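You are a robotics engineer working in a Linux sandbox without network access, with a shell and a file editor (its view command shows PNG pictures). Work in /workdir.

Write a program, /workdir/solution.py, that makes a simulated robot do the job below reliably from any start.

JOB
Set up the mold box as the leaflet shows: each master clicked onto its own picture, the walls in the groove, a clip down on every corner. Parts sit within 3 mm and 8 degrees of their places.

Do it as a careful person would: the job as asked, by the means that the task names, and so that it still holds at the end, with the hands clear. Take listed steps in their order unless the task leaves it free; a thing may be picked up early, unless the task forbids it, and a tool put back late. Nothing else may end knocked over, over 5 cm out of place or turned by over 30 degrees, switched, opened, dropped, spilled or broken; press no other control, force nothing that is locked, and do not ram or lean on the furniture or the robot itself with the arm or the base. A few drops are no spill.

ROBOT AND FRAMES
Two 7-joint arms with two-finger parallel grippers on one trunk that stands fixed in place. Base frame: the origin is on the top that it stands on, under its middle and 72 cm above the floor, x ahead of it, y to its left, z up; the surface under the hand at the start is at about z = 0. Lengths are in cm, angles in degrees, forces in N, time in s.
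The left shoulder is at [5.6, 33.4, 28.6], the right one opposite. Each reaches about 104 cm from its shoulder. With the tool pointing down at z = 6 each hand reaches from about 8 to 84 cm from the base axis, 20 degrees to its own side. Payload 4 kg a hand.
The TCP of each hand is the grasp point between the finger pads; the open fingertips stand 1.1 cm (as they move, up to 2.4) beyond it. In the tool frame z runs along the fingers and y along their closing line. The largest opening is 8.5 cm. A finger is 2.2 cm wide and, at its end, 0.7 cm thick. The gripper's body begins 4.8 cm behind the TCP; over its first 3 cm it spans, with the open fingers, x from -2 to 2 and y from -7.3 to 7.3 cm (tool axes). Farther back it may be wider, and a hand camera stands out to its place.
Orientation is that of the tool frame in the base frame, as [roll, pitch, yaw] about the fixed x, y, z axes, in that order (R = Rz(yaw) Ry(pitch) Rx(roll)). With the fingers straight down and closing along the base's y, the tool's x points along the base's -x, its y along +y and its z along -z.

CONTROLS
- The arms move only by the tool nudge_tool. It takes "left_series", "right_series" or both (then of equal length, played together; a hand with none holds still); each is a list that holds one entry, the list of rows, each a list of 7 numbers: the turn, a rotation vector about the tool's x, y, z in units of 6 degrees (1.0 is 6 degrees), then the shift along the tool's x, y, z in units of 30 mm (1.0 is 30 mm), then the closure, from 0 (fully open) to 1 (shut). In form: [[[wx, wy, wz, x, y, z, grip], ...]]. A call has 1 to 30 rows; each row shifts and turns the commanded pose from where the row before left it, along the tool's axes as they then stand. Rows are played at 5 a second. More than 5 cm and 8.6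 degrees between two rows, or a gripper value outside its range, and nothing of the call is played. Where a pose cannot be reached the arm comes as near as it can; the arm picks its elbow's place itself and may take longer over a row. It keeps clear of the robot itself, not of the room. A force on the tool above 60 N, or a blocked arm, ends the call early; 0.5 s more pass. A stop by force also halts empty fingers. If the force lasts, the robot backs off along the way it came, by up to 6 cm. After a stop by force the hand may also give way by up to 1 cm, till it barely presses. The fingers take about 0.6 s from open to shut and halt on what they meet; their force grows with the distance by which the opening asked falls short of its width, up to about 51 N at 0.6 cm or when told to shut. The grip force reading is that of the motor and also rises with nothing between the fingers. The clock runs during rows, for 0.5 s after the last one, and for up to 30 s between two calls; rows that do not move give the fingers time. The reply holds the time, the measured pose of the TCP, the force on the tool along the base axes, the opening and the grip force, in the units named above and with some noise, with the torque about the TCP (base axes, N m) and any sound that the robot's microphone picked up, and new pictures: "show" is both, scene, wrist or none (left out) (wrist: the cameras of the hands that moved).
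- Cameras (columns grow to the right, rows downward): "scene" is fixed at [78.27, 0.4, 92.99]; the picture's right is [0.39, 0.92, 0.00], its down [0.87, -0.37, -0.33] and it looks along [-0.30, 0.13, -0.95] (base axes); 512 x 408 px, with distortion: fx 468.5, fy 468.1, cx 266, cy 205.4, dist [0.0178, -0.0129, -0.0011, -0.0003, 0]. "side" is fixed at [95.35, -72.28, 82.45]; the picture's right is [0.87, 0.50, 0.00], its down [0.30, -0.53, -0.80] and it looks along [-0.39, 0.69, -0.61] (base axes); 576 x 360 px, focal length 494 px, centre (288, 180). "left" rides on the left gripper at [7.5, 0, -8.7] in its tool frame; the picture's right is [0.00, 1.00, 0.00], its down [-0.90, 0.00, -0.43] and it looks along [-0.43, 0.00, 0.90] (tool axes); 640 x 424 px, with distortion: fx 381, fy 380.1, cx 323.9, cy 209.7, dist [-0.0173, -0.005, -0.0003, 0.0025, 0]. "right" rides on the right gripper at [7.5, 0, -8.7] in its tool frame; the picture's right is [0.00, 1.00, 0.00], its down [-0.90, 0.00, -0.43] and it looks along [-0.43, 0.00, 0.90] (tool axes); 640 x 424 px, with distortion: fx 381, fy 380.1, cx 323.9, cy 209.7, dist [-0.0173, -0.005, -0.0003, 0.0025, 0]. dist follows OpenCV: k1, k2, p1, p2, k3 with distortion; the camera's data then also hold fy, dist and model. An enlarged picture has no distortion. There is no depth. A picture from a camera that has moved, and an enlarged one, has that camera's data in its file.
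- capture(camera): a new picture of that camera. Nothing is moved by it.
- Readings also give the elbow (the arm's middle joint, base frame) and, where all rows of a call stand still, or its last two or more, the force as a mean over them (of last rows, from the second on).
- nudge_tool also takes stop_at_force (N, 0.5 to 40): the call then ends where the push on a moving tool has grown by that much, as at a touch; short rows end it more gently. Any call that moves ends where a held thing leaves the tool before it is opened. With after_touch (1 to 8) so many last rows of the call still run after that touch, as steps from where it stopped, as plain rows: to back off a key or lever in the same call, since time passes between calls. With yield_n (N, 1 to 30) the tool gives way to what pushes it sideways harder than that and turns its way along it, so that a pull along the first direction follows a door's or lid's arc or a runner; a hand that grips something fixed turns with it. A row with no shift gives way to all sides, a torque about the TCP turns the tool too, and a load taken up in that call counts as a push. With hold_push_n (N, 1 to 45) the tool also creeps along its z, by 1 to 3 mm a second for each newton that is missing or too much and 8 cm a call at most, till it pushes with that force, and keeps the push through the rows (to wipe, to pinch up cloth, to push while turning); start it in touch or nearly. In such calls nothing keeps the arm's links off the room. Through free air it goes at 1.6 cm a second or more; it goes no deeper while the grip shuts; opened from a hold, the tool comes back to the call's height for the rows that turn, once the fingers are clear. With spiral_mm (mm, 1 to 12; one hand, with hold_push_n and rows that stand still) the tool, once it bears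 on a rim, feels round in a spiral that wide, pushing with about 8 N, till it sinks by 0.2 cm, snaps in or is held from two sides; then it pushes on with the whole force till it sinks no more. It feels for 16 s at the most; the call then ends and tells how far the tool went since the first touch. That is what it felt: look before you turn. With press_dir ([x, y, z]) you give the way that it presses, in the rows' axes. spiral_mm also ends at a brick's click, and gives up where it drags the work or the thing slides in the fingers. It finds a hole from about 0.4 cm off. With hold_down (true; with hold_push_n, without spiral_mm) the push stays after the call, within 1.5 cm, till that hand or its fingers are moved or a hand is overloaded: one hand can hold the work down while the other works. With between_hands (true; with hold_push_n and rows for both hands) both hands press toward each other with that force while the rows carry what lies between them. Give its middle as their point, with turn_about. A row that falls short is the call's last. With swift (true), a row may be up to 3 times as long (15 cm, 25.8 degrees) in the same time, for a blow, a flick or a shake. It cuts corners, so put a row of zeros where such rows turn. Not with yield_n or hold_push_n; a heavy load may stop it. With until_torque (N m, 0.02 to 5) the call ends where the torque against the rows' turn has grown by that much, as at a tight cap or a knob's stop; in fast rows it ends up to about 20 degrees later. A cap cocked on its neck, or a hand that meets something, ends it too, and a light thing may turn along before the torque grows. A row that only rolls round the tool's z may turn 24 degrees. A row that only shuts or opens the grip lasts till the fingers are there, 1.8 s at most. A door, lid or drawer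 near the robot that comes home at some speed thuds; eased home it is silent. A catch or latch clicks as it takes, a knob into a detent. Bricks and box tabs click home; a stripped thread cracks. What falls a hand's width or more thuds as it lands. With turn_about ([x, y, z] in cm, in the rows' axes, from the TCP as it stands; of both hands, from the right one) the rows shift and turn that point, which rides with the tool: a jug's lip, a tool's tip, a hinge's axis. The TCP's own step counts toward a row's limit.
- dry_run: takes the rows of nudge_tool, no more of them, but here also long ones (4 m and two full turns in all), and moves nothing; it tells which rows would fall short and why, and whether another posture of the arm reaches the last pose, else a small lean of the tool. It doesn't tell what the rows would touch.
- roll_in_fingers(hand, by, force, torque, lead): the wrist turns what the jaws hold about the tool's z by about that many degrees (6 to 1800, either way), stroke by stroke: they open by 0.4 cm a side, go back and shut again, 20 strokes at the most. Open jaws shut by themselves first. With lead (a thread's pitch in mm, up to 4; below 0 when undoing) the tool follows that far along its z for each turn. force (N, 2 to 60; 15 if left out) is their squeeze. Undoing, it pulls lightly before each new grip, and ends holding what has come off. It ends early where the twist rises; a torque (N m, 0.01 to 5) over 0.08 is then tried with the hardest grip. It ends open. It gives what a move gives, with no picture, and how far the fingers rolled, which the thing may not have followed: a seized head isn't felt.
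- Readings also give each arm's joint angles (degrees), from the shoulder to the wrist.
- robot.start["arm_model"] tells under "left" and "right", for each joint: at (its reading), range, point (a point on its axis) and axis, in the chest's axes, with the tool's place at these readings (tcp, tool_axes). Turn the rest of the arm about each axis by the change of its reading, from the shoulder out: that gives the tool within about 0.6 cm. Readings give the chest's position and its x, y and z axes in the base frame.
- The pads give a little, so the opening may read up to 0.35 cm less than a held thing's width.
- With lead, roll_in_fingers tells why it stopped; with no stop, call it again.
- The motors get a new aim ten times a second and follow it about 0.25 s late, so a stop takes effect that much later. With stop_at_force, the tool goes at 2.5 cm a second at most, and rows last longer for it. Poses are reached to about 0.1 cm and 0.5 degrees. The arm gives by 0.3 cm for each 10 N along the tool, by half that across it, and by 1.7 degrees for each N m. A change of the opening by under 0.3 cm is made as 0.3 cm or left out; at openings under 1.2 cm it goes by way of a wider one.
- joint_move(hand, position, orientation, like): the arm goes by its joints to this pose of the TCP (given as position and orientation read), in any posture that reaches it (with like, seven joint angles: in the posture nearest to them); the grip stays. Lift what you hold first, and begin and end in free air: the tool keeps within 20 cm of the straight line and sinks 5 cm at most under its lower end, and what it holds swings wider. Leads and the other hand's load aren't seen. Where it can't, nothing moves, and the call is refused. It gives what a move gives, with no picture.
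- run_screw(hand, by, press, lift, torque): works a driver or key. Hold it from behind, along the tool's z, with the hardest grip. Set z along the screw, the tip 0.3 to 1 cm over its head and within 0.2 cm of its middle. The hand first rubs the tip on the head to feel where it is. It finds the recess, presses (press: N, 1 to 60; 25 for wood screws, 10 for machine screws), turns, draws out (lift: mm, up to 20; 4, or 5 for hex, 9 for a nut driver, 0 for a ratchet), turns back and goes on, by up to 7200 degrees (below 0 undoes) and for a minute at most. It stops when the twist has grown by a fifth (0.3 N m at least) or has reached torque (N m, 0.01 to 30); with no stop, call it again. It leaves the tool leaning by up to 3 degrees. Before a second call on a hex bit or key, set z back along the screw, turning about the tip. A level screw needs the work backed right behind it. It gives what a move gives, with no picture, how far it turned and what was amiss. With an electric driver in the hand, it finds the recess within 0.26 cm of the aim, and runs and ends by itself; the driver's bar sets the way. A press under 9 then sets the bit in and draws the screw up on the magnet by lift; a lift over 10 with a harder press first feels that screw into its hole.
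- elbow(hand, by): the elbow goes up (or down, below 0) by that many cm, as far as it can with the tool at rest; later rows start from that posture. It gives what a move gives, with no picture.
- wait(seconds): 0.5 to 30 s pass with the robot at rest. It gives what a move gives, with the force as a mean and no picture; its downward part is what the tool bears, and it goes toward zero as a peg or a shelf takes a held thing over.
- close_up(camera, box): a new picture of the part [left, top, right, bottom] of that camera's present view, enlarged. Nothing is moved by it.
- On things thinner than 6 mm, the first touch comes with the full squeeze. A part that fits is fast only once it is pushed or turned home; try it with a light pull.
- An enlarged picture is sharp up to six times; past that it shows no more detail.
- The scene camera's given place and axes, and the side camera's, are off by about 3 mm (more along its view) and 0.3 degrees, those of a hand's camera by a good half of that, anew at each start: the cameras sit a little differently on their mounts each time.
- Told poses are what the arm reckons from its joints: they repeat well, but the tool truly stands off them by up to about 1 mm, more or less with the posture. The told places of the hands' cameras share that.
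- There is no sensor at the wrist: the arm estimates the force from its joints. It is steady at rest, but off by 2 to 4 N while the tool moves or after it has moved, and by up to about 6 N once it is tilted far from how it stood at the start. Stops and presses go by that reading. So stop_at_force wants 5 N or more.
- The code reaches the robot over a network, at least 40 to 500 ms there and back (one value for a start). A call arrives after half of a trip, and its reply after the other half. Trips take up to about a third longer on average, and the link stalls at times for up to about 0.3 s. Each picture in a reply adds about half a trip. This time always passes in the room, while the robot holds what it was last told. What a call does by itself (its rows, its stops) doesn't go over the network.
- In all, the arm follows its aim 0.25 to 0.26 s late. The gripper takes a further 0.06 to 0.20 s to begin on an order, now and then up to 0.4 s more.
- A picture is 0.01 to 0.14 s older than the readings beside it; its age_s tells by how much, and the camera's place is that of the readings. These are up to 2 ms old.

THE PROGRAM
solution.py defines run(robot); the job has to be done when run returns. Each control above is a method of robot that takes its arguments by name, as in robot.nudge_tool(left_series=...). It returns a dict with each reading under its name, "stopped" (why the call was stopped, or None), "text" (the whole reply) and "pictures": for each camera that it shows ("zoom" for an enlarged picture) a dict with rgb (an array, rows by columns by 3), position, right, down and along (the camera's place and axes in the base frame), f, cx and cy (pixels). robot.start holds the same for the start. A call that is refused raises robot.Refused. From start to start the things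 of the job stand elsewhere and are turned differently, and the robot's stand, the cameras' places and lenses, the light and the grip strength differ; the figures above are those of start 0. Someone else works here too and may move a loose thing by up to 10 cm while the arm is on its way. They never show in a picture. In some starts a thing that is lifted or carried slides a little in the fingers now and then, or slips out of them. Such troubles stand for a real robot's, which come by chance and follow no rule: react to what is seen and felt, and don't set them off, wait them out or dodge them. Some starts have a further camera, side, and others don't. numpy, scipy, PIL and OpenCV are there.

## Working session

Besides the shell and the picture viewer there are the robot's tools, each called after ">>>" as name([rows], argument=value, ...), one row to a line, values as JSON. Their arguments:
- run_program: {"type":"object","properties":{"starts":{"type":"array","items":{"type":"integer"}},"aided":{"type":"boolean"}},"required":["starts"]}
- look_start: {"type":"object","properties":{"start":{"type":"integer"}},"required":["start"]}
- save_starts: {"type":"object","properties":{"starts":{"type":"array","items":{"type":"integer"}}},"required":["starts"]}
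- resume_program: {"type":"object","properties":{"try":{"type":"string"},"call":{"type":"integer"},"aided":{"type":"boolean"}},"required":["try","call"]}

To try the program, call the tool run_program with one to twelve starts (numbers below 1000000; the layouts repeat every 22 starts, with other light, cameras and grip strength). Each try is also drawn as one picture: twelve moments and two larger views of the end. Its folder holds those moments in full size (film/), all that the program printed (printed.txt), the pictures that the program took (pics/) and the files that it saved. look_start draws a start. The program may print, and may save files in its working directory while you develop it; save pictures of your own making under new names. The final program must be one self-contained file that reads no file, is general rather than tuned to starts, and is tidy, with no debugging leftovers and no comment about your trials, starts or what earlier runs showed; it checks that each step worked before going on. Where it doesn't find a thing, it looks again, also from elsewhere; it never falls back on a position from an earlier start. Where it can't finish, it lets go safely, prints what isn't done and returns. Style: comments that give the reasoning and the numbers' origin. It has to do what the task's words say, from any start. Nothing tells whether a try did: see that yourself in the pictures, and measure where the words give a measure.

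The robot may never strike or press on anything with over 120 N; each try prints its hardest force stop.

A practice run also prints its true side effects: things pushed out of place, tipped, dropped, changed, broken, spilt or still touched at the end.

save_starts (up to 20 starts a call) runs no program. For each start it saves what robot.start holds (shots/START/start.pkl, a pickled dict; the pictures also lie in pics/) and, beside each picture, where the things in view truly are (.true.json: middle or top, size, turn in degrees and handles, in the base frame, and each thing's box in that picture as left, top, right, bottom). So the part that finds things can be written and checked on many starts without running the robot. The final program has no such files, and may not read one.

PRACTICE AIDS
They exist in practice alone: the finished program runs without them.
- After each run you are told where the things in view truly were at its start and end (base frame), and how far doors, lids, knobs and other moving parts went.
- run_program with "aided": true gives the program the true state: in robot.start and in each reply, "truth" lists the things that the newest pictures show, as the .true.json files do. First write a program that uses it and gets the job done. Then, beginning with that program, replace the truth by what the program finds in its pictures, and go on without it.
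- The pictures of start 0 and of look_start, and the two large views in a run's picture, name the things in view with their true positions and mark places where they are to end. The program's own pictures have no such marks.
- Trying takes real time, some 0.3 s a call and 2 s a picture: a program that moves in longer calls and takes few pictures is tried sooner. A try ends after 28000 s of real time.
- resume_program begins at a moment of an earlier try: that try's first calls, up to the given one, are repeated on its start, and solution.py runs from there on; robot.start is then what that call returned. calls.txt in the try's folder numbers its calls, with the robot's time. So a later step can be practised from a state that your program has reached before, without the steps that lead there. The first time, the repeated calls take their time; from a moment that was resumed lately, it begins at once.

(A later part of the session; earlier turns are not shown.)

```bash
cd /workdir; sed -n 1,290p src/80_job.py
```

```text
# -------------------------------------------------------------------------------- the job

STIFFNESS = 19.0  # N for each cm that the tool is held back from its aim
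PRESS = 50  # push fits take up to 45 N, and the force is read only to a few N
ROOM = 0.3  # kept between the hand and other things, where there is a choice
BUILDING_SITE = Box.between((-GROOVE_X - 0.6, -GROOVE_Y - 0.6, 0), (GROOVE_X + 0.6, GROOVE_Y + 0.6, 5))
MOST_GOES = 12  # for one seat; turning a part over and showing its socket take up to four


def upright(pose):
    return pose.tilt() < 8


def lean(tool):
    return angle_between(tool.R[:, 2], -Z)


def rising(tool):
    """The way out from a grip: upward, but along the pads."""
    return unit(Z - tool.R[:, 1] * tool.R[2, 1])


def takeovers(kind, boxes):
    """The grips from a part's top that keep clear of the hand that holds it, cheapest first."""
    return sorted((grip for grip in GRIPS[kind] if grip.pose.R[2, 2] < -0.99 and gap(grip.boxes(grip.pose), boxes) > 0.08),
                  key=lambda grip: grip.cost)


class Job(Robot):
    # Planning

    def cost(self, hand, grip, tool, part, room):
        """What it costs to have the tool at this pose; infinite if it doesn't fit there."""
        strain = hand.strain(tool)
        if strain == np.inf or self.bench.clearance(grip.boxes(tool) + [hand.upper_arm(tool)], part) < room:
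            return np.inf
        return strain + (lean(tool) / 45) ** 2

    def picks(self, part, suits, room):
        """The ways to take the part where it lies, as (cost, hand, grip), cheapest first."""
        ways = []
        for grip in GRIPS[part.kind]:
            up = part.pose.R[2] @ grip.pose.R
            if up[2] < -0.45 and abs(up[1]) < 0.45:  # leaning up to about 60 degrees, and 27 across the pads
                tool = part.pose @ grip.pose
                ways += [(grip.cost + hand.strain(tool) + 0.3 * hand.parked + 2 * abs(up[1]) + (lean(tool) / 45) ** 2,
                          hand, grip) for hand in self.hands if grip.cost < 2 or not upright(part.pose)]
        for cost, hand, grip in sorted(ways, key=lambda way: way[0]):
            if cost < np.inf and suits(grip) and self.cost(hand, grip, part.pose @ grip.pose, part, room) < np.inf:
                yield cost, hand, grip

    def release_pose(self, part, seat):
        return (self.bench.plate @ seat).shifted(CLIP_LEFT_TO_PRESS * (part.kind == "clip") * Z)

    def seatings(self, hand, grip, part, seat, held):
        """The turns of the seat that a hand holding the part so can serve, as (cost, seat)."""
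        twins = [seat] if part.kind == "star" and part.keyed else [seat @ Pose(R=S) for S in part.shape.symmetry]
        ways = [(self.cost(hand, grip, self.release_pose(part, twin) @ held.inverse(), part, -0.15), twin) for twin in twins]
        return sorted((way for way in ways if way[0] < np.inf), key=lambda way: way[0])

    def free_places(self, part):
        """Roomy places on the board, those near the plate first."""
        places = self.bench.board(lattice(np.arange(-24, 25, 3), np.arange(-11, 12, 2), 0))
        obstacles = self.bench.obstacles(part)
        scores = [min(gap([Box(Pose(p), (0, 0, 0))], obstacles), 5.5) - 0.03 * np.linalg.norm(p - self.bench.plate.p)
                  - 0.03 * np.linalg.norm(p - part.pose.p) for p in places]
        chosen = []
        for p in places[np.argsort(scores)[::-1]]:
            if len(chosen) < 3 and all(np.linalg.norm(p - other) > 8 for other in chosen):
                chosen.append(p)
        return chosen

    def restings(self, hand, grip, part, places, held, room):
        """Where a hand holding the part so can stand it upright, as (cost, the part's pose)."""
        if part.kind in WALLS:
            poses = [holder.pose @ HOLDER.pose.inverse() @ flat(0, 0, 0, yaw) for holder in self.bench.holders
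                     if all(gap([holder], [other.box]) > 0 for other in self.bench.parts if other is not part)
                     for yaw in (0, 180)]
        else:
            tipped = stood(part.shape, held.inverse())
            poses = [Pose(p, self.bench.plate.R @ turn(yaw * Z)) @ tipped for p in places for yaw in range(0, 360, 30)]
        ways = [(self.cost(hand, grip, pose.shifted(TOUCH_DOWN * Z) @ held.inverse(), part, room)
                 + turned(pose, self.bench.plate) / 200, pose) for pose in poses if lean(pose @ held.inverse()) < 70]
        return sorted((way for way in ways if way[0] < np.inf), key=lambda way: way[0])

    def plan(self, parts, seat=None):
        """Which of these parts to take, with which hand and grip, and whether it can go straight
        to the seat. If not it is first stood upright somewhere else, by one hand or by both."""
        for room in (ROOM, 0.05):
            ways = [(cost + more, part, hand, grip, self.release_pose(part, twin))
                    for part in parts if seat and upright(part.pose)
                    for cost, hand, grip in self.picks(part, lambda grip: grip.neat, room)
                    for more, twin in self.seatings(hand, grip, part, seat, grip.pose.inverse())[:1]]
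            if way := self.first_in_reach(ways):
                return *way, "seat"
            ways = [(cost + more, part, hand, grip, pose) for part in parts for places in [self.free_places(part)]
                    for cost, hand, grip in itertools.islice(self.picks(part, lambda grip: grip.can_stand(part.shape), room), 16)
                    for more, pose in self.restings(hand, grip, part, places, grip.pose.inverse(), room)[:1]]
            if way := self.first_in_reach(ways):
                return *way, "rest"
            ways = [(cost, part, hand, grip, part.pose) for part in parts if part.pose.tilt() > 60
                    for cost, hand, grip in itertools.islice(
                        self.picks(part, lambda grip: takeovers(part.kind, grip.boxes(grip.pose)), room), 6)]
            if way := self.first_in_reach(ways):
                return *way, "pass"
        return None

    def first_in_reach(self, ways):
        for cost, part, hand, grip, goal in sorted(ways, key=lambda way: way[0])[:10]:
            start, end = part.pose @ grip.pose, goal @ grip.pose
            self.park(self.other(hand))
            if hand.can_pass(start.raised(14), start, start.raised(14), end.raised(14), end):
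                dbg('plan', part.kind, hand.side, round(cost, 2), 'grip', D(grip.pose), round(grip.width, 2), 'twists', round(hand.twist(start)), round(hand.twist(end)), 'leans', round(lean(start)), round(lean(end)))  #dbg
                return part, hand, grip
            dbg('out of reach', hand.side, round(hand.twist(start)), round(hand.twist(end)))  #dbg
        return None

    # Taking hold

    def vantage(self, hand, part, tool):
        """A pose above the grip from which the hand's camera sees the whole part."""
        if part.kind in WALLS and upright(part.pose):  # its ends show only from the side
            poses = [tool.shifted(tool.R @ (-1, side, -11.5)) for side in (-8, 8)]
        else:
            poses = [tool.shifted(-6.5 * tool.R[:, 2]).raised(tool.p[2] + 6.5)]
        poses = [pose for pose in poses if self.bench.clearance(hand.boxes(pose), part) > 1 and hand.strain(pose) < np.inf]
        return min(poses, key=hand.strain, default=tool.shifted(6.5 * Z))

    def pick(self, part, hand, grip):
        """Takes hold of the part. Returns False if a close look shows that the plan doesn't fit it."""
        shape, planned, tool = part.shape, part.pose, part.pose @ grip.pose
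        roomy = self.bench.clearance(moved(fingers(grip.width, grip.width + 4 * SPARE), tool), part) > ROOM
        opening = grip.width + (4 if roomy else 2) * SPARE + 0.1
        hand.jaws(opening)
        self.travel(hand, self.vantage(hand, part, tool))
        far = self.sight_part(hand.camera, part)
        if not far:
            self.bench.parts.remove(part)
            self.mirages.append(part)
            raise Setback(f"the {part.kind} isn't where it was")
        if part.shape is not shape or not alike(shape, part.pose, planned, 0.8, 12):
            return False
        level, standing = abs(part.pose.R[2, 2]) > 0.999, part.kind in WALLS and upright(part.pose)
        if standing:
            shape = shape.silhouette()
            part.pose = refine(shape, slid(shape, [part.pose], far, square(0.4, 0.04)), [far], FINE, SLIDING)
            dbg('outline', round(Fit(shape, part.pose, [far]).quality, 2), D(part.pose), view=far, items=[(shape, part.pose)])  #dbg
        tool = part.pose @ grip.pose
        above = (3.0 if standing else 2.0) * rising(tool)
        hand.move(tool.shifted(above).raised(hand.pose.p[2]), tool.shifted(above))
        near = self.picture_of(hand.camera, part.pose(shape.corners), 0.8, part)
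        if standing:
            pose = refine(shape, part.pose, [near], COARSE[2:] + FINE, motions([Z], [part.pose.R[:, 1]]))
        else:  # two views give the height as this arm reckons it, which may be 1 mm off the true one
            pose = refine(shape, part.pose, [far, near], COARSE[2:] + FINE, motions([Z] if level else [X, Y, Z], [X, Y, Z]))
        dbg('near', round(Fit(shape, pose, [near]).quality, 2), D(pose), D(part.pose.inverse() @ pose), view=near, items=[(shape, pose)])  #dbg
        if Fit(shape, pose, [near]).quality < CONVINCING[part.kind] - 0.15:
            raise Setback(f"the {part.kind} has moved")
        part.pose, tool = pose, pose @ grip.pose
        hand.settle(tool.shifted(above), 0.12)
        if hand.feel(tool, 10, 0.5):
            raise Setback(f"the fingers met something beside the {part.kind}")
        hand.settle(tool, 0.06)
        hand.jaws(0)
        dbg('gripped', hand.opening, round(grip.width, 2), hand.reading('grip_force'), hand.reading('wrist_force'))  #dbg
        if not -0.4 < hand.opening - grip.width < 0.2 and (grip.neat or hand.opening < 0.3):
            hand.jaws(opening)
            raise Setback(f"the fingers missed the {part.kind}")
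        self.note_load(hand, part, grip)
        hand.move(hand.pose.shifted(above), step=1.0)
        return True

    def note_load(self, hand, part, grip):
        """Finds how the part sits in the hand after the pads have pushed it straight."""
        held = hand.pose.inverse() @ part.pose
        squared = turn(swing(held.R @ grip.pose.R[:, 1], Y)) @ held.R
        hand.load = Load(part, Pose(held.p - Y * (held.p + squared @ grip.pose.p)[1], squared), hand.opening, grip)
        if part.kind not in WALLS:
            self.check_load(hand, SLIDING)

    def check_load(self, hand, freedom=None):
        """Looks how the load sits in the fingers, and takes that into account.

        The camera tells depth poorly, so the load is allowed only the given freedom, or none
        along the fingers, unless a free fit is clearly better. A wall is seen edge-on, which
        shows only how it sits across the pads.
        """
        load, shape = hand.load, hand.load.part.shape
        view = hand.camera.zoom((hand.pose @ load.held)(shape.corners), 1.0)
        pose, (x, y, z) = hand.pose @ load.held, hand.pose.R.T

        def fitted(guess, freedom):
            return Fit(shape, refine(shape, guess, [view], COARSE[2:] + FINE, freedom), [view])

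        if load.part.kind in WALLS:
            shape = shape.silhouette()
            fit = fitted(pose, motions([z], [y]))
        else:
            freedom = motions([z], [x, y]) if freedom is None else freedom
            shifts = square(0.8, 0.05)[:, :2] @ freedom[1:, 3:]
            fit = best([fitted(guess, freedom) for guess in (pose, slid(shape, [pose], view, shifts))])
            guesses = [fit.pose]
            if fit.quality < 0.8:
                guesses += [slid(shape, [Pose(pose.p + deeper * z, turn(angle * y) @ pose.R)], view, shifts)
                            for deeper in (0, 0.4) for angle in range(-30, 31, 10)]
            free = best([fitted(guess, np.eye(6)) for guess in guesses])
            dbg('load0', round(fit.quality, 2), round(free.quality, 2))  #dbg
            fit = free if free.quality > fit.quality + 0.06 else fit
        dbg('load', round(fit.quality, 2), D(Pose((hand.pose.inverse() @ fit.pose).p - load.held.p, (hand.pose.inverse() @ fit.pose).R @ load.held.R.T)), hand.opening, truth(load.part.kind, pose), D(fit.pose), view=view, items=[(shape, fit.pose)])  #dbg
        if fit.quality < CONVINCING[load.part.kind] - 0.2:
            raise Setback(f"the {load.part.kind} has turned in the fingers")
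        load.held = hand.pose.inverse() @ fit.pose

    # Letting go

    def ease(self, hand):
        """Takes the push off the tool, which would otherwise spring down when it lets go."""
        for _ in range(4):
            push = hand.reading("wrist_force")[2]
            if push < 6:
                break
            hand.move(hand.pose.shifted((push - 3) / STIFFNESS * Z))

    def let_go(self, hand):
        load = hand.load
        self.ease(hand)
        load.part.pose, hand.load = hand.pose @ load.held, None
        hand.jaws(hand.opening + 2 * SPARE + 0.1)
        hand.move(hand.pose.shifted(3.5 * rising(hand.pose)), step=1.5)

    def rest(self, hand):
        """Stands the load upright on a free part of the board, or a wall in a holder."""
        load, part = hand.load, hand.load.part
        ways = self.restings(hand, load.grip, part, self.free_places(part), load.held, -0.5)
        roomy = self.restings(hand, load.grip, part, self.free_places(part), load.held, ROOM)
        if not ways:
            raise Setback(f"there is no place to put the {part.kind} down")
        pose = (roomy or ways)[0][1]
        self.travel(hand, (pose @ load.held.inverse()).shifted(3 * Z))
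        self.check_load(hand)
        tool = pose @ load.held.inverse()
        hand.settle(tool.shifted(2.5 * Z), 0.06 if part.kind in WALLS else 0.15)
        hand.feel(tool.shifted(-0.5 * Z), 6)
        dbg('rested', part.kind, D(tool.inverse() @ hand.pose), truth(part.kind, pose))  #dbg
        self.let_go(hand)
        part.pose = pose.levelled().shifted(-self.bench.hover(part.shape, pose.levelled()) * Z)

    # Both hands

    def meet(self, giver, offers):
        """Holds the load out so that the other hand can be in one of the offered poses (given in
        the part's frame), and brings that hand to 6 cm short of it. Returns that offer's index."""
        taker, load, ways = self.other(giver), giver.load, []
        middle = np.array([max(self.bench.board.p[0] + 3, 50), np.clip(self.bench.board.p[1], -8, 8), 0])
        for height, slant, yaw in itertools.product((16, 19, 24), (90, 45, 0), range(0, 360, 15)):
            R = tool_axes(yaw, -taker.outward * slant * X)
            for index, offer in enumerate(offers):
                pose = Pose(middle + height * Z, R @ offer.R.T)
                ours, theirs = pose @ load.held.inverse(), pose @ offer
                if ours.R[2, 2] < 0.2 and ours.R[1, 2] * giver.outward < 0.1:
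                    ways.append((giver.strain(ours) + taker.strain(theirs) + height / 4, index, ours, theirs))
        obstacles = [OVER_ALL, LEAFLET.moved(self.bench.leaflet)]
        for cost, index, ours, theirs in sorted(ways, key=lambda way: way[0]):
            short = theirs.shifted(-6 * theirs.R[:, 2])
            if (cost < np.inf and gap(giver.boxes(ours) + taker.boxes(short), obstacles) > 1
                    and giver.can_pass(*self.route(giver, ours)) and taker.can_pass(short)):
                dbg('meet', round(cost, 2), np.round(ours.p), round(giver.twist(ours)), round(taker.twist(theirs)), 'leans', round(lean(ours)), round(lean(theirs)))  #dbg
                self.travel(giver, ours)
                self.check_load(giver)
                self.travel(taker, short.shifted(-6 * theirs.R[:, 2]), alone=False)
                taker.move(short)
                return index
        raise Setback("the hands find no way to meet")

    def sight_offer(self, giver):
        """The other hand's picture of the load, and the load's pose as that hand reckons it."""
        shape, pose = giver.load.part.shape, giver.pose @ giver.load.held
        view = self.other(giver).camera.zoom(pose(shape.corners), 1.0)
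        view.blockers += moved(fingers(giver.opening + 0.1, giver.opening + 0.1), giver.pose)
        near = slid(shape, [pose], view, square(0.8, 0.05) @ view.camera.R.T)
        fit = Fit(shape, refine(shape, near, [view], COARSE + FINE), [view])
        dbg('offer', round(fit.quality, 2), D(pose.inverse() @ fit.pose), view=view, items=[(shape, fit.pose)])  #dbg
        if fit.quality < 0.45:
            raise Setback(f"the {giver.load.part.kind} doesn't show to the other hand")
        return view, fit.pose

    def read_socket(self, hand):
        """The star looks the same in five turns, but its square socket fits the peg in only one."""
```

```bash
cd /workdir; sed -n 290,530p src/80_job.py; cat dev/debug.py; cat dev/ed.py; cat dev/build.sh
```

```text
        """The star looks the same in five turns, but its square socket fits the peg in only one."""
        self.other(hand).jaws(FULL_OPENING)
        self.meet(hand, [Pose((0, 0, -1), turn(yaw * Z)) for yaw in range(0, 360, 30)])
        view, pose = self.sight_offer(hand)
        turns = [Pose(R=S) for S in hand.load.part.shape.symmetry]
        qualities = [Fit(SOCKET, refine(SOCKET, pose @ twin, [view], FINE, motions([], [X, Y, Z])), [view], 0.02).quality
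                     for twin in turns]
        dbg('socket', np.round(qualities, 2), view=view, items=[(SOCKET, pose @ turns[np.argmax(qualities)])])  #dbg
        hand.load.held = hand.load.held @ turns[np.argmax(qualities)]
        hand.load.part.keyed = True
        self.withdraw(self.other(hand))

    def withdraw(self, hand):
        hand.move(hand.pose.shifted(-6 * hand.pose.R[:, 2]), step=2)
        self.park(hand)

    def hand_over(self, giver):
        """Passes a part that lay upside down or flat to the other hand, which takes it from its top."""
        taker, load, part = self.other(giver), giver.load, giver.load.part
        grips = takeovers(part.kind, load.grip.boxes(load.grip.pose))[:6]
        taker.jaws(max(grip.width for grip in grips) + 2.0)
        grip = grips[self.meet(giver, [grip.pose for grip in grips])]
        for _ in range(2):
            tool = self.sight_offer(giver)[1] @ grip.pose
            taker.settle(tool.shifted(-2.0 * tool.R[:, 2]), 0.06)
        if taker.feel(tool):
            raise Setback("the hands touched each other")
        taker.settle(tool, 0.06)
        taker.jaws(0)
        dbg('taken', taker.opening, grip.width, D(grip.pose), taker.reading('wrist_force'))  #dbg
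        if taker.opening < 0.3:
            raise Setback(f"the other hand missed the {part.kind}")
        giver.load, taker.load = None, Load(part, grip.pose.inverse(), taker.opening, grip)
        giver.jaws(load.width + 2 * SPARE)
        self.withdraw(giver)
        return taker

    # Putting in place

    def watch_plate(self, hand):
        load = hand.load and hand.load.part.shape.box.moved(hand.pose @ hand.load.held)
        pose = self.sight_plate(hand.camera, self.bench.plate, load)
        if not pose:
            raise Setback("the plate isn't where it was")
        self.bench.put_plate(pose)

    def insert(self, hand, seat):
        """Lowers the load into its seat until it rests there, or until the fingers are in the way."""
        load, part = hand.load, hand.load.part
        # How high above its seat the part first meets what it has to slide into.
        entry = {"long wall": GROOVE_DEPTH, "short wall": 2 * WALL_HALF, "clip": CLIP_SLOT}.get(part.kind, PEG_HEIGHT)
        home = CLIP_LEFT_TO_PRESS * (part.kind == "clip")

        def tool(height, along=0.0):
            return self.bench.plate @ seat @ Pose((along, 0, height)) @ load.held.inverse()

        def height():
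            return (hand.pose @ load.held).p[2] - (self.bench.plate @ seat).p[2]

        def stuck():  # a master rests 1 mm above its click, and 5 mm above it on top of its peg
            return height() > max(home + 0.15, 0.28)

        self.travel(hand, tool(entry + 2.0))
        hand.snapped = False
        # A wall may have slid lengthwise unseen; its chamfers catch the groove from 0.17 cm off.
        for along in (0, 0.25, -0.25) if part.kind in WALLS else (0, 0):
            self.watch_plate(hand)
            self.check_load(hand)
            hand.settle(tool(entry + 1.5, along), 0.15)
            if hand.feel(tool(entry + 0.3, along)):
                break
            hand.settle(tool(entry + 0.3, along))
            hand.feel(tool(home - 0.2, along), step=0.2)
            dbg('lowered', part.kind, round(height(), 2), hand.reading('wrist_force'), hand.reading('torque'), D(tool(height()).inverse() @ hand.pose), said(hand))  #dbg
            if stuck() and part.kind in PEG_X:
                hand.stay(5, hold_push_n=12, spiral_mm=3)
                dbg('spiral', round(height(), 2), hand.reading('wrist_force'), D(tool(height()).inverse() @ hand.pose), said(hand))  #dbg
            if not stuck():
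                return
            hand.move(tool(entry + 2.0, along), step=1.5)
        part.keyed = part.kind != "star"
        raise Setback(f"the {part.kind} doesn't go in")

    def press(self, hand, part, seat):
        """Pushes the part with the shut fingertips, harder and harder until it is home.

        Under a push the arm gives upward and outward, about its shoulder. Each step aims as
        much inward, and gives way to any push from the side, so the loose plate isn't dragged.
        """
        top = (self.bench.plate @ seat)(part.shape.box.half * Z) + fingertip(0) * Z

        def push():
            return hand.reading("wrist_force")[2]

        def home():  # masters click; a clip only has to be down, to within the height's accuracy
            return hand.snapped or part.kind == "clip" and push() > 12 and hand.pose.p[2] < top[2] + 0.15

        hand.jaws(0)
        tool = Pose(top, tool_axes(yaw_and_lean(hand.pose.R)[0]))
        hand.settle(tool.shifted(1.5 * Z), 0.15)
        hand.feel(tool.shifted(-0.2 * Z))
        hand.stay(3)
        idle, arm = hand.reading("wrist_force") * (1, 1, 0), top - hand.shoulder
        inward = (arm * (1, 1, 0)) * arm[2] / (arm[:2] @ arm[:2]) - Z
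        dbg('touch', np.round(hand.pose.p - top, 2), hand.reading('wrist_force'))  #dbg
        steps = []
        while not home() and push() < PRESS and len(steps) < 12:
            steps.append(min(9, PRESS + 3 - push()) / STIFFNESS * inward
                         + (hand.reading("wrist_force") * (1, 1, 0) - idle) / (2 * STIFFNESS))
            hand.move(hand.pose.shifted(steps[-1]))
        dbg('press', len(steps), np.round(hand.pose.p - top, 2), hand.reading('wrist_force'), hand.snapped)  #dbg
        if home():
            part.seat = seat
        hand.move(hand.pose.shifted(-sum(steps)), hand.pose.shifted(3 * Z - sum(steps)), step=1.0)

    def place(self, hand, seat):
        part = hand.load.part
        self.insert(hand, seat)
        self.let_go(hand)
        if hand.snapped:
            part.seat = seat
        self.watch_plate(hand)
        if not part.seat and not self.sits(hand.camera, part, seat):
            raise Setback(f"the {part.kind} didn't stay in its place")
        if part.kind in WALLS:  # walls stand loosely in the groove
            part.seat = seat
        elif not part.seat:
            self.press(hand, part, seat)
        if not part.seat:
            raise Setback(f"the {part.kind} wasn't pressed home")
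        self.bench.put_plate(self.bench.plate)
        dbg('SEATED', part.kind, truth(part.kind, part.pose))  #dbg

    def fill(self, kind, seat):
        """One go at getting a part of this kind nearer to this seat."""
        loose = self.bench.loose
        strays = [part for part in loose if gap([part.box], [BUILDING_SITE.moved(self.bench.plate)]) < 0]
        parts = [part for part in strays or loose if part.kind == kind]
        neighbours = [other for other in loose if other.kind not in WALLS and other not in parts
                      and any(gap([part.box], [other.box]) < 3 for part in parts)]
        plan = self.plan(parts, seat) or self.plan(strays + neighbours)
        if not plan:
            raise Setback(f"no {kind} can be taken")
        part, hand, grip, purpose = plan
        if not self.pick(part, hand, grip):
            return
        if purpose == "pass":
            hand = self.hand_over(hand)
        if purpose == "seat":
            if not part.keyed:
                self.read_socket(hand)
            for _, twin in self.seatings(hand, grip, part, seat, hand.load.held)[:1]:
                return self.place(hand, twin)
        self.rest(hand)

    # Setbacks and checks

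    def set_down(self, hand):
        """Puts down whatever the hand holds, however it holds it."""
        part = hand.load.part
        hand.load.width = hand.opening
        hand.move(hand.pose.shifted(3 * rising(hand.pose)), step=1.0)
        try:
            return self.rest(hand)
        except Setback:
            if not hand.load:
                raise
        hand.load.width = hand.opening
        tool = hand.pose if lean(hand.pose) < 40 else hand.facing(hand.pose.p, 160)
        tool = Pose(self.free_places(part)[0], tool.R)
        self.travel(hand, tool.shifted(11 * Z))
        hand.feel(tool, 6)
        self.let_go(hand)
        part.keyed = part.kind != "star"

    def free_hands(self):
        """Empties and parks both hands, the empty one first since it may be in the other's way."""
        for hand in sorted(self.hands, key=lambda hand: bool(hand.load)):
            if hand.load:
                self.set_down(hand)
                self.park(hand)
            elif not hand.parked:
                self.withdraw(hand)

    def inspect(self):
        """Checks that walls and clips, which nothing locks, are still in their seats."""
        hand = self.handiest(self.bench.plate.p)
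        doubted = [part for part in self.bench.parts if part.seat and part.kind not in PEG_X]
        for twist in (60, 150, 240):
            if doubted:
                self.travel(hand, self.overlook(hand, self.bench.plate.p, 18, twist))
                self.watch_plate(hand)
                doubted = [part for part in doubted if not self.sits(hand.camera, part, part.seat)]
        for part in doubted:
            part.seat = None
        if doubted:
            raise Setback(f"the {doubted[0].kind} has left its place")

    def open_seats(self):
        return [(kind, seat) for kind, seat in SEATS
                if not any(part.seat and np.allclose(part.seat.p, seat.p) for part in self.bench.parts)]

    def work(self):
        """Fills the seats in the leaflet's order, with a fresh look round after each setback."""
        goes = collections.Counter()
        surveyed = False
        while goes[len(self.open_seats())] < MOST_GOES:
            goes[len(self.open_seats())] += 1
            try:
                if not surveyed:
                    if self.bench.leaflet:
                        self.free_hands()
                    if not self.oriented:
                        self.get_bearings()
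                    self.survey()
                    self.inspect()
                    surveyed = True
                if self.open_seats():
                    self.fill(*self.open_seats()[0])
                else:
                    self.inspect()
                    return self.free_hands()
            except (Setback, self.robot.Refused) as setback:
                print("Setback:", setback)
                dbg('SETBACK', setback, [(h.opening, said(h)) for h in self.hands])  #dbg
                surveyed = False
                if too_many(): break  #dbg
        self.give_up()

    def give_up(self):
        for _ in range(3):
            with contextlib.suppress(Setback, self.robot.Refused):
                self.free_hands()
        print("Not done:", ", ".join(kind for kind, _ in self.open_seats()) or "the last check")


def run(robot):
    robot = wrap(robot)  #dbg
    Job(robot).work()


import builtins, time as _time, os as _os
_S = {'n': 0, 't': 0.0, 'truth': [], 'log': None, 'k': 0}
def D(p):
    return '<%s|%s>' % (' '.join('%.2f' % v for v in p.p), ' '.join('%.1f' % v for v in turn_vector(p.R)))
def said(h):
    skip = ('time', 'left_', 'right_', 'chest', 'left joints', 'right joints', 'truth', 'pictures')
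    return ' / '.join(l[:70] for l in h.reply['text'].split('\n') if not l.startswith(skip) and 'as was asked' not in l)
def truth(kind, pose):
    c = [t for t in _S['truth'] if kind in t['name']]
    if not c: return ''
    t = min(c, key=lambda t: np.linalg.norm(t['centre'] - pose.p))
    return 'TRUE %s y%s t%s' % (t['centre'], t['yaw'], t['tilt'])
def dbg(*a, view=None, items=()):
    if _S['log'] is None: _S['log'] = open('log.txt', 'w')
    tag = ''
    if view is not None:
        _S['k'] += 1; tag = '[o%03d]' % _S['k']
        im = view.rgb[:, :, ::-1].copy()
        for shape, pose in items:
            P = pose(shape.points[shape.visible(pose.inverse()(view.camera.p))]); P = P[view.shows(P)] if len(P) else P
            for u in view.project(P): cv2.circle(im, tuple(int(x) for x in np.round(u * 8)), 9, (0, 255, 0), -1, cv2.LINE_AA, 3)
        cv2.imwrite('o%03d.jpg' % _S['k'], im, [cv2.IMWRITE_JPEG_QUALITY, 80])
    txt = ' '.join(str(x) for x in a).replace('np.float64', '').replace('np.float32', '').replace("'", '')
    builtins.print('#%d %.0fs' % (_S['n'], _S['t']), txt, tag, file=_S['log'], flush=True)
class wrap:
    def __init__(s, r): s._r = r
    def __getattr__(s, k):
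        v = getattr(s._r, k)
        if k in ('start', 'Refused') or not callable(v): return v
        def f(**kw):
            _S['n'] += 1
            r = v(**kw)
            if 'time' in r: _S['t'] = r['time']
            if r.get('truth'): _S['truth'] = r['truth']
            extra = [l[:90] for l in r["text"].split("\n") if l.startswith(("sound", "heard", "stopped")) and "as was asked" not in l or 'out of reach' in l] if k != 'dry_run' else []
            if extra: dbg('  >', k, {a: b for a, b in kw.items() if 'series' not in a}, extra)
            return r
        return f

def too_many():
    _S['bad'] = _S.get('bad', 0) + 1
    return _S['bad'] >= 4
def sub(f,old,new,cnt=1):
    s=open(f).read(); assert old in s,(f,old); open(f,'w').write(s.replace(old,new) if cnt==0 else s.replace(old,new,cnt))
def cut(f,a,b,new):
    s=open(f).read(); i=s.index(a); j=s.index(b,i); open(f,'w').write(s[:i]+new+s[j:])
P='src/10_pose.py';M='src/20_shapes.py';V='src/30_vision.py'; R='src/40_robot.py'; B='src/50_bench.py'; G='src/60_grips.py'; S='src/70_survey.py'; J='src/80_job.py'
#!/bin/bash
# usage: build.sh [extra files]  -> solution.py
cd /workdir; cat src/*.py "$@" > solution.py; cat src/*.py > dev/lib.py
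```

```bash
cd /workdir; ls runs | tail -5; grep -n -i "wall" runs/017_start8/log.txt | cut -c1-220 | sed -n 1,80p
```

```text
015_start3
016_start3
016_start8
017_start3
017_start8
9:#27 52s spot scene [ 43.4 -19.2   3.4] (long wall, (0.78), 69, <43.49 -18.83 3.40|-0.0 -0.0 90.1>, TRUE [43.5, -19.0, 3.4] y90.0 t0) [o007]
10:#28 52s spot scene [ 50.5 -19.2   3.4] (long wall, (0.74), 68, <50.46 -18.81 3.40|-0.0 -0.0 90.1>, TRUE [50.5, -19.0, 3.4] y90.0 t0) [o008]
11:#29 52s spot scene [43.8 22.7  3.4] (short wall, (0.65), 45, <43.95 22.41 3.40|0.0 -0.0 0.1>, TRUE [44.0, 22.5, 3.4] y-180.0 t0) [o009]
12:#30 52s spot scene [43.8 15.5  3.4] (short wall, (0.65), 45, <43.96 15.46 3.40|0.0 -0.0 0.1>, TRUE [44.0, 15.5, 3.4] y-180.0 t0) [o010]
84:#179 321s plan long wall right 0.1 grip <0.00 0.00 2.64|180.0 0.0 0.0> 0.5 twists 108 125 leans 0 0 
85:#182 326s sight right long wall ((0.74), <50.43 -18.88 3.40|0.0 -0.0 90.1>, <-0.07 0.03 0.00|0.0 0.0 0.0>) TRUE [50.5, -19.0, 3.4] y90.0 t0 [o048]
91:#201 355s lowered long wall 0.01 [-1.4  0.8  3.1] [-0.31 -0.26 -0.02] <-0.03 0.07 -0.00|0.3 0.0 0.0>  
93:#205 359s sits right long wall 0.94 24 <-0.06 -0.00 0.00|0.0 0.0 -0.0> TRUE [53.9, -0.1, 4.0] y90.0 t0 [o054]
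94:#205 359s SEATED long wall TRUE [53.9, -0.1, 4.0] y90.0 t0 
95:#206 359s plan long wall right 0.04 grip <0.00 0.00 2.64|180.0 0.0 0.0> 0.5 twists 111 130 leans 0 0 
96:#209 364s sight right long wall ((0.82), <43.50 -18.91 3.40|0.0 -0.0 90.0>, <-0.08 -0.01 0.00|-0.0 0.0 -0.1>) TRUE [43.5, -19.0, 3.4] y90.0 t0 [o055]
102:#225 390s lowered long wall -0.01 [-1.9 -0.6  3.8] [-0.31 -0.2  -0.12] <0.04 0.03 0.00|-0.1 0.0 -0.0>  
104:#229 394s sits right long wall 0.87 24 <-0.03 0.05 0.00|0.0 0.0 0.1> TRUE [45.4, 0.0, 4.0] y90.0 t0 [o061]
105:#229 394s SEATED long wall TRUE [45.4, 0.0, 4.0] y90.0 t0 
106:#230 394s plan short wall right 0.34 grip <0.00 0.00 2.64|180.0 0.0 0.0> 0.5 twists 232 212 leans 0 0 
107:#233 400s sight right short wall ((0.75), <43.94 15.56 3.40|0.0 0.0 0.1>, <-0.01 0.10 0.00|0.0 -0.0 0.0>) TRUE [44.0, 15.5, 3.4] y-180.0 t0 [o062]
113:#245 425s lowered short wall 0.53 [-0.9  0.4  0.3] [-0.06 -0.06  0.05] <0.08 0.02 0.00|-0.3 0.2 -0.1>  
116:#256 440s lowered short wall 5.07 [-0.4 -0.2  0.2] [-0.04 -0.15  0.06] <0.41 0.02 0.00|0.1 0.5 -0.3>  
119:#266 456s lowered short wall 0.59 [-0.8 -0.5  1. ] [-0.09 -0.21 -0.09] <-0.22 -0.05 -0.00|-0.1 -0.4 -0.0>  
120:#267 458s SETBACK the short wall doesnt go in [(0.0, ), (0.48, )] 
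122:#273 470s rested short wall <0.07 0.08 -0.62|0.1 -0.5 -0.2> TRUE [50.5, -18.9, 3.5] y-90.0 t2 
124:#278 476s sight scene short wall ((0.77), <43.95 22.40 3.40|0.0 -0.0 0.1>, <0.00 -0.01 0.00|-0.0 0.0 -0.0>) TRUE [44.0, 22.5, 3.4] y-180.0 t0 [o073]
125:#279 476s sight scene short wall ((0.78), <50.50 -18.96 3.40|-0.0 -0.0 90.0>, <-0.07 -0.07 -0.00|0.0 -0.0 -0.1>) TRUE [50.5, -19.1, 3.4] y-90.0 t0 [o074]
131:#286 486s sits right long wall 0.5 28 <-0.00 0.32 0.00|0.0 0.0 -0.0> TRUE [45.3, 0.0, 4.0] y90.0 t4 [o080]
132:#287 486s sits right long wall 0.59 28 <-0.00 0.02 0.00|0.0 0.0 0.3> TRUE [53.9, -0.1, 4.0] y90.0 t0 [o081]
134:#290 491s sits right long wall 0.8 25 <0.01 0.32 0.00|0.0 0.0 -0.3> TRUE [45.3, 0.0, 4.0] y90.0 t4 [o083]
136:#293 496s sits right long wall 0.84 28 <0.02 0.28 0.00|0.0 0.0 -0.2> TRUE [45.3, 0.0, 4.0] y90.0 t4 [o085]
137:#294 496s plan short wall right 0.0 grip <0.00 0.00 2.64|180.0 0.0 0.0> 0.5 twists 108 213 leans 0 0 
138:#297 503s sight right short wall ((0.8), <50.48 -19.04 3.40|0.0 -0.0 89.9>, <-0.09 0.02 0.00|-0.0 0.0 -0.1>) TRUE [50.5, -19.1, 3.4] y-90.0 t0 [o086]
144:#314 536s lowered short wall -0.1 [-1.  -0.1  3.7] [-0.32 -0.23  0.03] <0.04 -0.03 0.00|-0.0 0.1 -0.1>  
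146:#318 540s sits right short wall 0.94 14 <-0.10 0.03 0.00|0.0 0.0 -0.1> TRUE [49.7, -6.1, 4.0] y180.0 t0 [o092]
147:#318 540s SEATED short wall TRUE [49.7, -6.1, 4.0] y180.0 t0 
148:#320 546s plan short wall left 0.37 grip <0.00 0.00 2.64|180.0 0.0 0.0> 0.5 twists 196 212 leans 0 0 
149:#323 552s sight left short wall ((0.8), <44.14 22.44 3.40|0.0 -0.0 -0.1>, <0.19 0.04 0.00|0.0 0.0 -0.1>) TRUE [44.0, 22.5, 3.4] y-180.0 t0 [o093]
155:#339 582s lowered short wall 0.4 [-1.9  0.3  1.4] [ 0.02 -0.16  0.02] <-0.02 0.01 -0.00|-0.2 -0.0 0.0>  
158:#350 596s lowered short wall 5.15 [-0.3  1.   1.4] [-0.28 -0.13 -0.03] <0.38 -0.08 0.00|-0.2 0.2 -0.2>  
161:#361 614s lowered short wall 0.36 [-1.8  0.4  3. ] [-0.01 -0.1   0.16] <-0.25 -0.00 -0.00|0.0 -0.1 -0.2>  
162:#362 616s SETBACK the short wall doesnt go in [(0.48, ), (1.47, )] 
164:#371 630s rested short wall <-0.01 0.03 -1.79|0.1 -0.1 -0.2> TRUE [43.7, 15.6, 4.8] y-179.0 t0 
166:#376 638s sight scene short wall ((0.8), <43.58 15.45 3.40|0.0 -0.0 0.2>, <-0.36 -0.10 -0.00|0.0 -0.0 0.1>) TRUE [43.6, 15.5, 3.4] y-180.0 t0 [o104]
172:#383 646s sits left long wall 0.75 28 <0.02 -0.04 0.00|0.0 0.0 0.4> TRUE [45.3, -0.1, 4.0] y91.0 t0 [o110]
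173:#384 646s sits left long wall 0.54 26 <-0.02 0.03 0.00|0.0 0.0 -0.1> TRUE [53.8, 0.0, 4.0] y90.0 t0 [o111]
174:#385 646s sits left short wall 0.62 17 <0.04 0.01 0.00|0.0 0.0 -0.1> TRUE [49.6, -6.0, 4.0] y-180.0 t0 [o112]
175:#386 646s plan short wall left 0.0 grip <0.00 0.00 2.64|180.0 0.0 0.0> 0.5 twists 206 213 leans 0 0 
176:#389 655s sight left short wall ((0.8), <43.76 15.45 3.40|0.0 0.0 -0.0>, <0.18 -0.01 0.00|0.0 0.0 -0.2>) TRUE [43.6, 15.5, 3.4] y-180.0 t0 [o113]
182:#408 688s lowered short wall -0.02 [-0.3  0.1  5. ] [-0.04 -0.11  0.1 ] <0.02 -0.02 0.00|-0.1 0.1 0.3>  
184:#412 691s sits left short wall 0.9 14 <0.07 -0.01 0.00|0.0 0.0 -0.1> TRUE [49.5, 5.9, 4.0] y-180.0 t0 [o119]
185:#412 691s SEATED short wall TRUE [49.5, 5.9, 4.0] y-180.0 t0 
247:#550 896s sits left long wall 0.51 20 <0.15 0.02 0.00|0.0 0.0 -0.0> TRUE [45.3, -0.1, 4.0] y90.0 t0 [o149]
248:#551 896s sits left long wall 0.47 21 <0.20 0.34 0.00|0.0 0.0 -0.1> TRUE [53.8, 0.0, 4.0] y90.0 t0 [o150]
249:#552 896s sits left short wall 0.79 12 <0.05 0.14 0.00|0.0 0.0 0.6> TRUE [49.4, 6.0, 4.0] y-180.0 t2 [o151]
250:#553 896s sits left short wall 0.93 11 <0.20 -0.54 0.00|0.0 0.0 0.2> TRUE [49.5, -6.0, 4.0] y-179.0 t1 [o152]
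256:#560 904s sits left long wall 0.71 19 <0.24 -0.00 0.00|0.0 0.0 -0.6> TRUE [53.8, 0.0, 4.0] y90.0 t0 [o158]
257:#561 904s sits left short wall 0.76 12 <-0.10 0.04 0.00|0.0 0.0 0.7> TRUE [49.5, -6.0, 4.0] y-179.0 t1 [o159]
```

```bash
cd /workdir; sed -n '/plan long wall/,/plan clip/p' runs/017_start8/log.txt | grep -v " plate " | cut -c1-200 | head -90; ls runs/017_start8 | grep -v '^o'; ls runs/017_start8/pics | sed -n '100,110p'
```

```text
#179 321s plan long wall right 0.1 grip <0.00 0.00 2.64|180.0 0.0 0.0> 0.5 twists 108 125 leans 0 0 
#182 326s sight right long wall ((0.74), <50.43 -18.88 3.40|0.0 -0.0 90.1>, <-0.07 0.03 0.00|0.0 0.0 0.0>) TRUE [50.5, -19.0, 3.4] y90.0 t0 [o048]
#182 326s outline 0.7 <50.38 -18.78 3.40|0.0 -0.0 90.1> [o049]
#184 330s near 0.75 <50.44 -18.78 3.40|-0.0 0.0 90.0> <-0.00 -0.06 0.00|0.0 -0.0 -0.1> [o050]
#189 338s gripped 0.48 0.5 40.8 [ 2.  -0.6  1. ] 
#193 343s load 0.87 <0.00 0.00 -0.00|-0.0 -0.0 -0.1> 0.48 TRUE [53.9, -0.1, 6.8] y90.0 t0 <53.82 0.07 6.77|-0.1 -0.3 90.1> [o052]
#201 355s lowered long wall 0.01 [-1.4  0.8  3.1] [-0.31 -0.26 -0.02] <-0.03 0.07 -0.00|0.3 0.0 0.0>  
#205 359s sits right long wall 0.94 24 <-0.06 -0.00 0.00|0.0 0.0 -0.0> TRUE [53.9, -0.1, 4.0] y90.0 t0 [o054]
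#205 359s SEATED long wall TRUE [53.9, -0.1, 4.0] y90.0 t0 
#206 359s plan long wall right 0.04 grip <0.00 0.00 2.64|180.0 0.0 0.0> 0.5 twists 111 130 leans 0 0 
#209 364s sight right long wall ((0.82), <43.50 -18.91 3.40|0.0 -0.0 90.0>, <-0.08 -0.01 0.00|-0.0 0.0 -0.1>) TRUE [43.5, -19.0, 3.4] y90.0 t0 [o055]
#209 364s outline 0.83 <43.54 -18.93 3.40|0.0 -0.0 90.1> [o056]
#211 368s near 0.61 <43.53 -18.93 3.40|0.0 -0.0 90.0> <0.00 0.01 0.00|-0.0 -0.0 -0.1> [o057]
#213 373s gripped 0.48 0.5 41.0 [-2.   1.   0.4] 
#217 378s load 0.85 <0.00 0.01 -0.00|0.0 -0.0 -0.0> 0.48 TRUE [45.5, -0.1, 6.8] y90.0 t0 <45.49 -0.08 6.77|-0.0 -0.1 90.0> [o059]
#225 390s lowered long wall -0.01 [-1.9 -0.6  3.8] [-0.31 -0.2  -0.12] <0.04 0.03 0.00|-0.1 0.0 -0.0>  
#229 394s sits right long wall 0.87 24 <-0.03 0.05 0.00|0.0 0.0 0.1> TRUE [45.4, 0.0, 4.0] y90.0 t0 [o061]
#229 394s SEATED long wall TRUE [45.4, 0.0, 4.0] y90.0 t0 
#230 394s plan short wall right 0.34 grip <0.00 0.00 2.64|180.0 0.0 0.0> 0.5 twists 232 212 leans 0 0 
#233 400s sight right short wall ((0.75), <43.94 15.56 3.40|0.0 0.0 0.1>, <-0.01 0.10 0.00|0.0 -0.0 0.0>) TRUE [44.0, 15.5, 3.4] y-180.0 t0 [o062]
#233 400s outline 0.91 <43.95 15.55 3.40|0.0 0.0 0.0> [o063]
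#235 405s near 0.96 <43.95 15.60 3.40|0.0 0.0 0.1> <0.00 0.05 0.00|0.0 0.0 0.0> [o064]
#237 409s gripped 0.48 0.5 41.1 [-0.4 -1.1 -1.3] 
#241 414s load 0.76 <-0.00 0.01 -0.00|-0.0 -0.0 -0.2> 0.48 TRUE [49.7, -6.0, 10.3] y180.0 t0 <49.70 -5.95 10.84|-0.2 0.2 0.1> [o066]
#245 425s lowered short wall 0.53 [-0.9  0.4  0.3] [-0.06 -0.06  0.05] <0.08 0.02 0.00|-0.3 0.2 -0.1>  
#248 428s load 0.76 <0.00 -0.00 -0.00|-0.0 -0.0 0.0> 0.48 TRUE [49.7, -6.1, 10.2] y180.0 t0 <49.61 -6.00 10.69|-0.1 0.1 0.0> [o068]
#256 440s lowered short wall 5.07 [-0.4 -0.2  0.2] [-0.04 -0.15  0.06] <0.41 0.02 0.00|0.1 0.5 -0.3>  
#259 441s load 0.77 <-0.00 0.01 -0.00|0.0 -0.0 -0.1> 0.48 TRUE [50.0, -6.2, 10.4] y180.0 t2 <49.95 -6.11 10.84|-0.1 0.1 0.1> [o070]
#266 456s lowered short wall 0.59 [-0.8 -0.5  1. ] [-0.09 -0.21 -0.09] <-0.22 -0.05 -0.00|-0.1 -0.4 -0.0>  
#267 458s SETBACK the short wall doesnt go in [(0.0, ), (0.48, )] 
#270 464s load 0.7 <0.00 -0.00 -0.00|-0.0 0.0 0.1> 0.48 TRUE [50.5, -18.9, 5.9] y-90.0 t2 <50.46 -18.86 6.36|0.0 -0.3 90.1> [o071]
#273 470s rested short wall <0.07 0.08 -0.62|0.1 -0.5 -0.2> TRUE [50.5, -18.9, 3.5] y-90.0 t2 
#278 476s sight scene short wall ((0.77), <43.95 22.40 3.40|0.0 -0.0 0.1>, <0.00 -0.01 0.00|-0.0 0.0 -0.0>) TRUE [44.0, 22.5, 3.4] y-180.0 t0 [o073]
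#279 476s sight scene short wall ((0.78), <50.50 -18.96 3.40|-0.0 -0.0 90.0>, <-0.07 -0.07 -0.00|0.0 -0.0 -0.1>) TRUE [50.5, -19.1, 3.4] y-90.0 t0 [o074]
#280 476s sight scene clip ((0.84), <37.89 0.25 1.80|0.0 0.0 -30.8>, <0.00 0.00 0.00|-0.0 0.0 -0.1>) TRUE [37.9, 0.2, 1.8] y59.0 t0 [o075]
#281 476s sight scene clip ((0.83), <35.49 13.17 1.80|-0.0 0.0 -76.9>, <0.00 0.00 0.00|-0.0 0.0 0.0>) TRUE [35.5, 13.2, 1.8] y-167.0 t0 [o076]
#282 476s sight scene clip ((0.85), <57.44 26.61 1.80|0.0 0.0 -93.5>, <-0.00 -0.00 0.00|-0.0 0.0 0.1>) TRUE [57.6, 26.7, 1.8] y86.0 t0 [o077]
#283 476s sight scene clip ((0.83), <55.57 12.52 1.80|0.0 -0.0 176.7>, <-0.00 -0.01 -0.00|0.0 0.0 -0.1>) TRUE [55.7, 12.5, 1.8] y-3.0 t0 [o078]
#286 486s sits right long wall 0.5 28 <-0.00 0.32 0.00|0.0 0.0 -0.0> TRUE [45.3, 0.0, 4.0] y90.0 t4 [o080]
#287 486s sits right long wall 0.59 28 <-0.00 0.02 0.00|0.0 0.0 0.3> TRUE [53.9, -0.1, 4.0] y90.0 t0 [o081]
#290 491s sits right long wall 0.8 25 <0.01 0.32 0.00|0.0 0.0 -0.3> TRUE [45.3, 0.0, 4.0] y90.0 t4 [o083]
#293 496s sits right long wall 0.84 28 <0.02 0.28 0.00|0.0 0.0 -0.2> TRUE [45.3, 0.0, 4.0] y90.0 t4 [o085]
#294 496s plan short wall right 0.0 grip <0.00 0.00 2.64|180.0 0.0 0.0> 0.5 twists 108 213 leans 0 0 
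#297 503s sight right short wall ((0.8), <50.48 -19.04 3.40|0.0 -0.0 89.9>, <-0.09 0.02 0.00|-0.0 0.0 -0.1>) TRUE [50.5, -19.1, 3.4] y-90.0 t0 [o086]
#297 503s outline 0.85 <50.43 -19.01 3.40|-0.0 0.0 90.0> [o087]
#299 508s near 0.79 <50.47 -19.01 3.40|0.0 -0.0 89.9> <0.00 -0.04 0.00|0.0 0.0 -0.2> [o088]
#302 513s gripped 0.48 0.5 41.3 [ 0.6  0.7 -0.5] 
#306 519s load 0.92 <0.00 0.01 -0.00|0.0 0.0 -0.1> 0.48 TRUE [49.6, -6.1, 10.8] y180.0 t0 <49.54 -6.06 10.76|0.2 -0.1 -0.4> [o090]
#314 536s lowered short wall -0.1 [-1.  -0.1  3.7] [-0.32 -0.23  0.03] <0.04 -0.03 0.00|-0.0 0.1 -0.1>  
#318 540s sits right short wall 0.94 14 <-0.10 0.03 0.00|0.0 0.0 -0.1> TRUE [49.7, -6.1, 4.0] y180.0 t0 [o092]
#318 540s SEATED short wall TRUE [49.7, -6.1, 4.0] y180.0 t0 
#320 546s plan short wall left 0.37 grip <0.00 0.00 2.64|180.0 0.0 0.0> 0.5 twists 196 212 leans 0 0 
#323 552s sight left short wall ((0.8), <44.14 22.44 3.40|0.0 -0.0 -0.1>, <0.19 0.04 0.00|0.0 0.0 -0.1>) TRUE [44.0, 22.5, 3.4] y-180.0 t0 [o093]
#323 552s outline 0.92 <44.14 22.45 3.40|0.0 -0.0 -0.0> [o094]
#325 557s near 0.97 <44.14 22.41 3.40|0.0 -0.0 -0.0> <0.00 -0.04 0.00|-0.0 0.0 0.0> [o095]
#327 561s gripped 0.48 0.5 40.8 [-2.4 -0.7 -0.1] 
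#331 565s load 0.84 <-0.00 -0.01 -0.00|0.0 0.0 0.0> 0.48 TRUE [49.5, 6.0, 10.8] y179.0 t0 <49.70 5.94 10.87|-0.4 -0.1 -0.6> [o097]
#339 582s lowered short wall 0.4 [-1.9  0.3  1.4] [ 0.02 -0.16  0.02] <-0.02 0.01 -0.00|-0.2 -0.0 0.0>  
#342 584s load 0.74 <-0.00 -0.01 0.00|0.0 0.0 0.1> 0.48 TRUE [49.6, 5.9, 10.4] y-180.0 t0 <49.79 5.83 10.77|0.2 -0.1 0.1> [o099]
#350 596s lowered short wall 5.15 [-0.3  1.   1.4] [-0.28 -0.13 -0.03] <0.38 -0.08 0.00|-0.2 0.2 -0.2>  
#353 598s load 0.78 <-0.00 0.00 -0.00|-0.0 -0.0 0.0> 0.48 TRUE [49.8, 5.9, 10.4] y180.0 t0 <49.99 5.77 10.75|0.3 0.5 -0.4> [o101]
#361 614s lowered short wall 0.36 [-1.8  0.4  3. ] [-0.01 -0.1   0.16] <-0.25 -0.00 -0.00|0.0 -0.1 -0.2>  
#362 616s SETBACK the short wall doesnt go in [(0.48, ), (1.47, )] 
#365 621s load 0.77 <-0.00 0.00 -0.00|0.0 0.0 0.0> 0.48 TRUE [43.8, 15.7, 6.0] y-179.0 t0 <43.96 15.58 6.36|-0.1 -0.3 0.3> [o102]
#371 630s rested short wall <-0.01 0.03 -1.79|0.1 -0.1 -0.2> TRUE [43.7, 15.6, 4.8] y-179.0 t0 
#376 638s sight scene short wall ((0.8), <43.58 15.45 3.40|0.0 -0.0 0.2>, <-0.36 -0.10 -0.00|0.0 -0.0 0.1>) TRUE [43.6, 15.5, 3.4] y-180.0 t0 [o104]
#377 638s sight scene clip ((0.84), <37.89 0.25 1.80|0.0 -0.0 -30.8>, <-0.00 0.00 -0.00|0.0 -0.0 0.1>) TRUE [37.9, 0.2, 1.8] y59.0 t0 [o105]
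#378 638s sight scene clip ((0.83), <35.49 13.17 1.80|0.0 -0.0 -76.8>, <0.00 0.00 -0.00|0.0 -0.0 0.1>) TRUE [35.5, 13.2, 1.8] y-167.0 t0 [o106]
#379 638s sight scene clip ((0.86), <57.44 26.61 1.80|0.0 -0.0 -93.5>, <0.00 0.00 -0.00|0.0 -0.0 -0.1>) TRUE [57.6, 26.7, 1.8] y86.0 t0 [o107]
#380 638s sight scene clip ((0.83), <55.57 12.52 1.80|-0.0 0.0 176.7>, <0.00 -0.00 0.00|0.0 0.0 0.0>) TRUE [55.7, 12.5, 1.8] y-3.0 t0 [o108]
#383 646s sits left long wall 0.75 28 <0.02 -0.04 0.00|0.0 0.0 0.4> TRUE [45.3, -0.1, 4.0] y91.0 t0 [o110]
#384 646s sits left long wall 0.54 26 <-0.02 0.03 0.00|0.0 0.0 -0.1> TRUE [53.8, 0.0, 4.0] y90.0 t0 [o111]
#385 646s sits left short wall 0.62 17 <0.04 0.01 0.00|0.0 0.0 -0.1> TRUE [49.6, -6.0, 4.0] y-180.0 t0 [o112]
#386 646s plan short wall left 0.0 grip <0.00 0.00 2.64|180.0 0.0 0.0> 0.5 twists 206 213 leans 0 0 
#389 655s sight left short wall ((0.8), <43.76 15.45 3.40|0.0 0.0 -0.0>, <0.18 -0.01 0.00|0.0 0.0 -0.2>) TRUE [43.6, 15.5, 3.4] y-180.0 t0 [o113]
#389 655s outline 0.91 <43.77 15.46 3.40|-0.0 -0.0 0.0> [o114]
#391 659s near 0.98 <43.77 15.39 3.40|-0.0 -0.0 0.0> <-0.00 -0.06 0.00|0.0 0.0 -0.0> [o115]
#396 667s gripped 0.48 0.5 41.0 [-3.3  0.5  3.1] 
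#400 672s load 0.87 <0.00 -0.01 -0.00|0.0 0.0 0.0> 0.48 TRUE [49.5, 5.9, 10.8] y-180.0 t0 <49.63 5.78 10.78|0.1 -0.1 0.4> [o117]
#408 688s lowered short wall -0.02 [-0.3  0.1  5. ] [-0.04 -0.11  0.1 ] <0.02 -0.02 0.00|-0.1 0.1 0.3>  
#412 691s sits left short wall 0.9 14 <0.07 -0.01 0.00|0.0 0.0 -0.1> TRUE [49.5, 5.9, 4.0] y-180.0 t0 [o119]
#412 691s SEATED short wall TRUE [49.5, 5.9, 4.0] y-180.0 t0 
#413 691s plan clip left 0.0 grip <0.00 0.00 2.30|180.0 -0.0 0.0> 2.6 twists 94 126 leans 0 0 
calls.txt
film
film.png
log.txt
pics
printed.txt
solution.py
150_zoom.png
151_zoom.json
151_zoom.png
162_zoom.json
162_zoom.png
163_zoom.json
163_zoom.png
178_zoom.json
178_zoom.png
181_zoom.json
181_zoom.png
```

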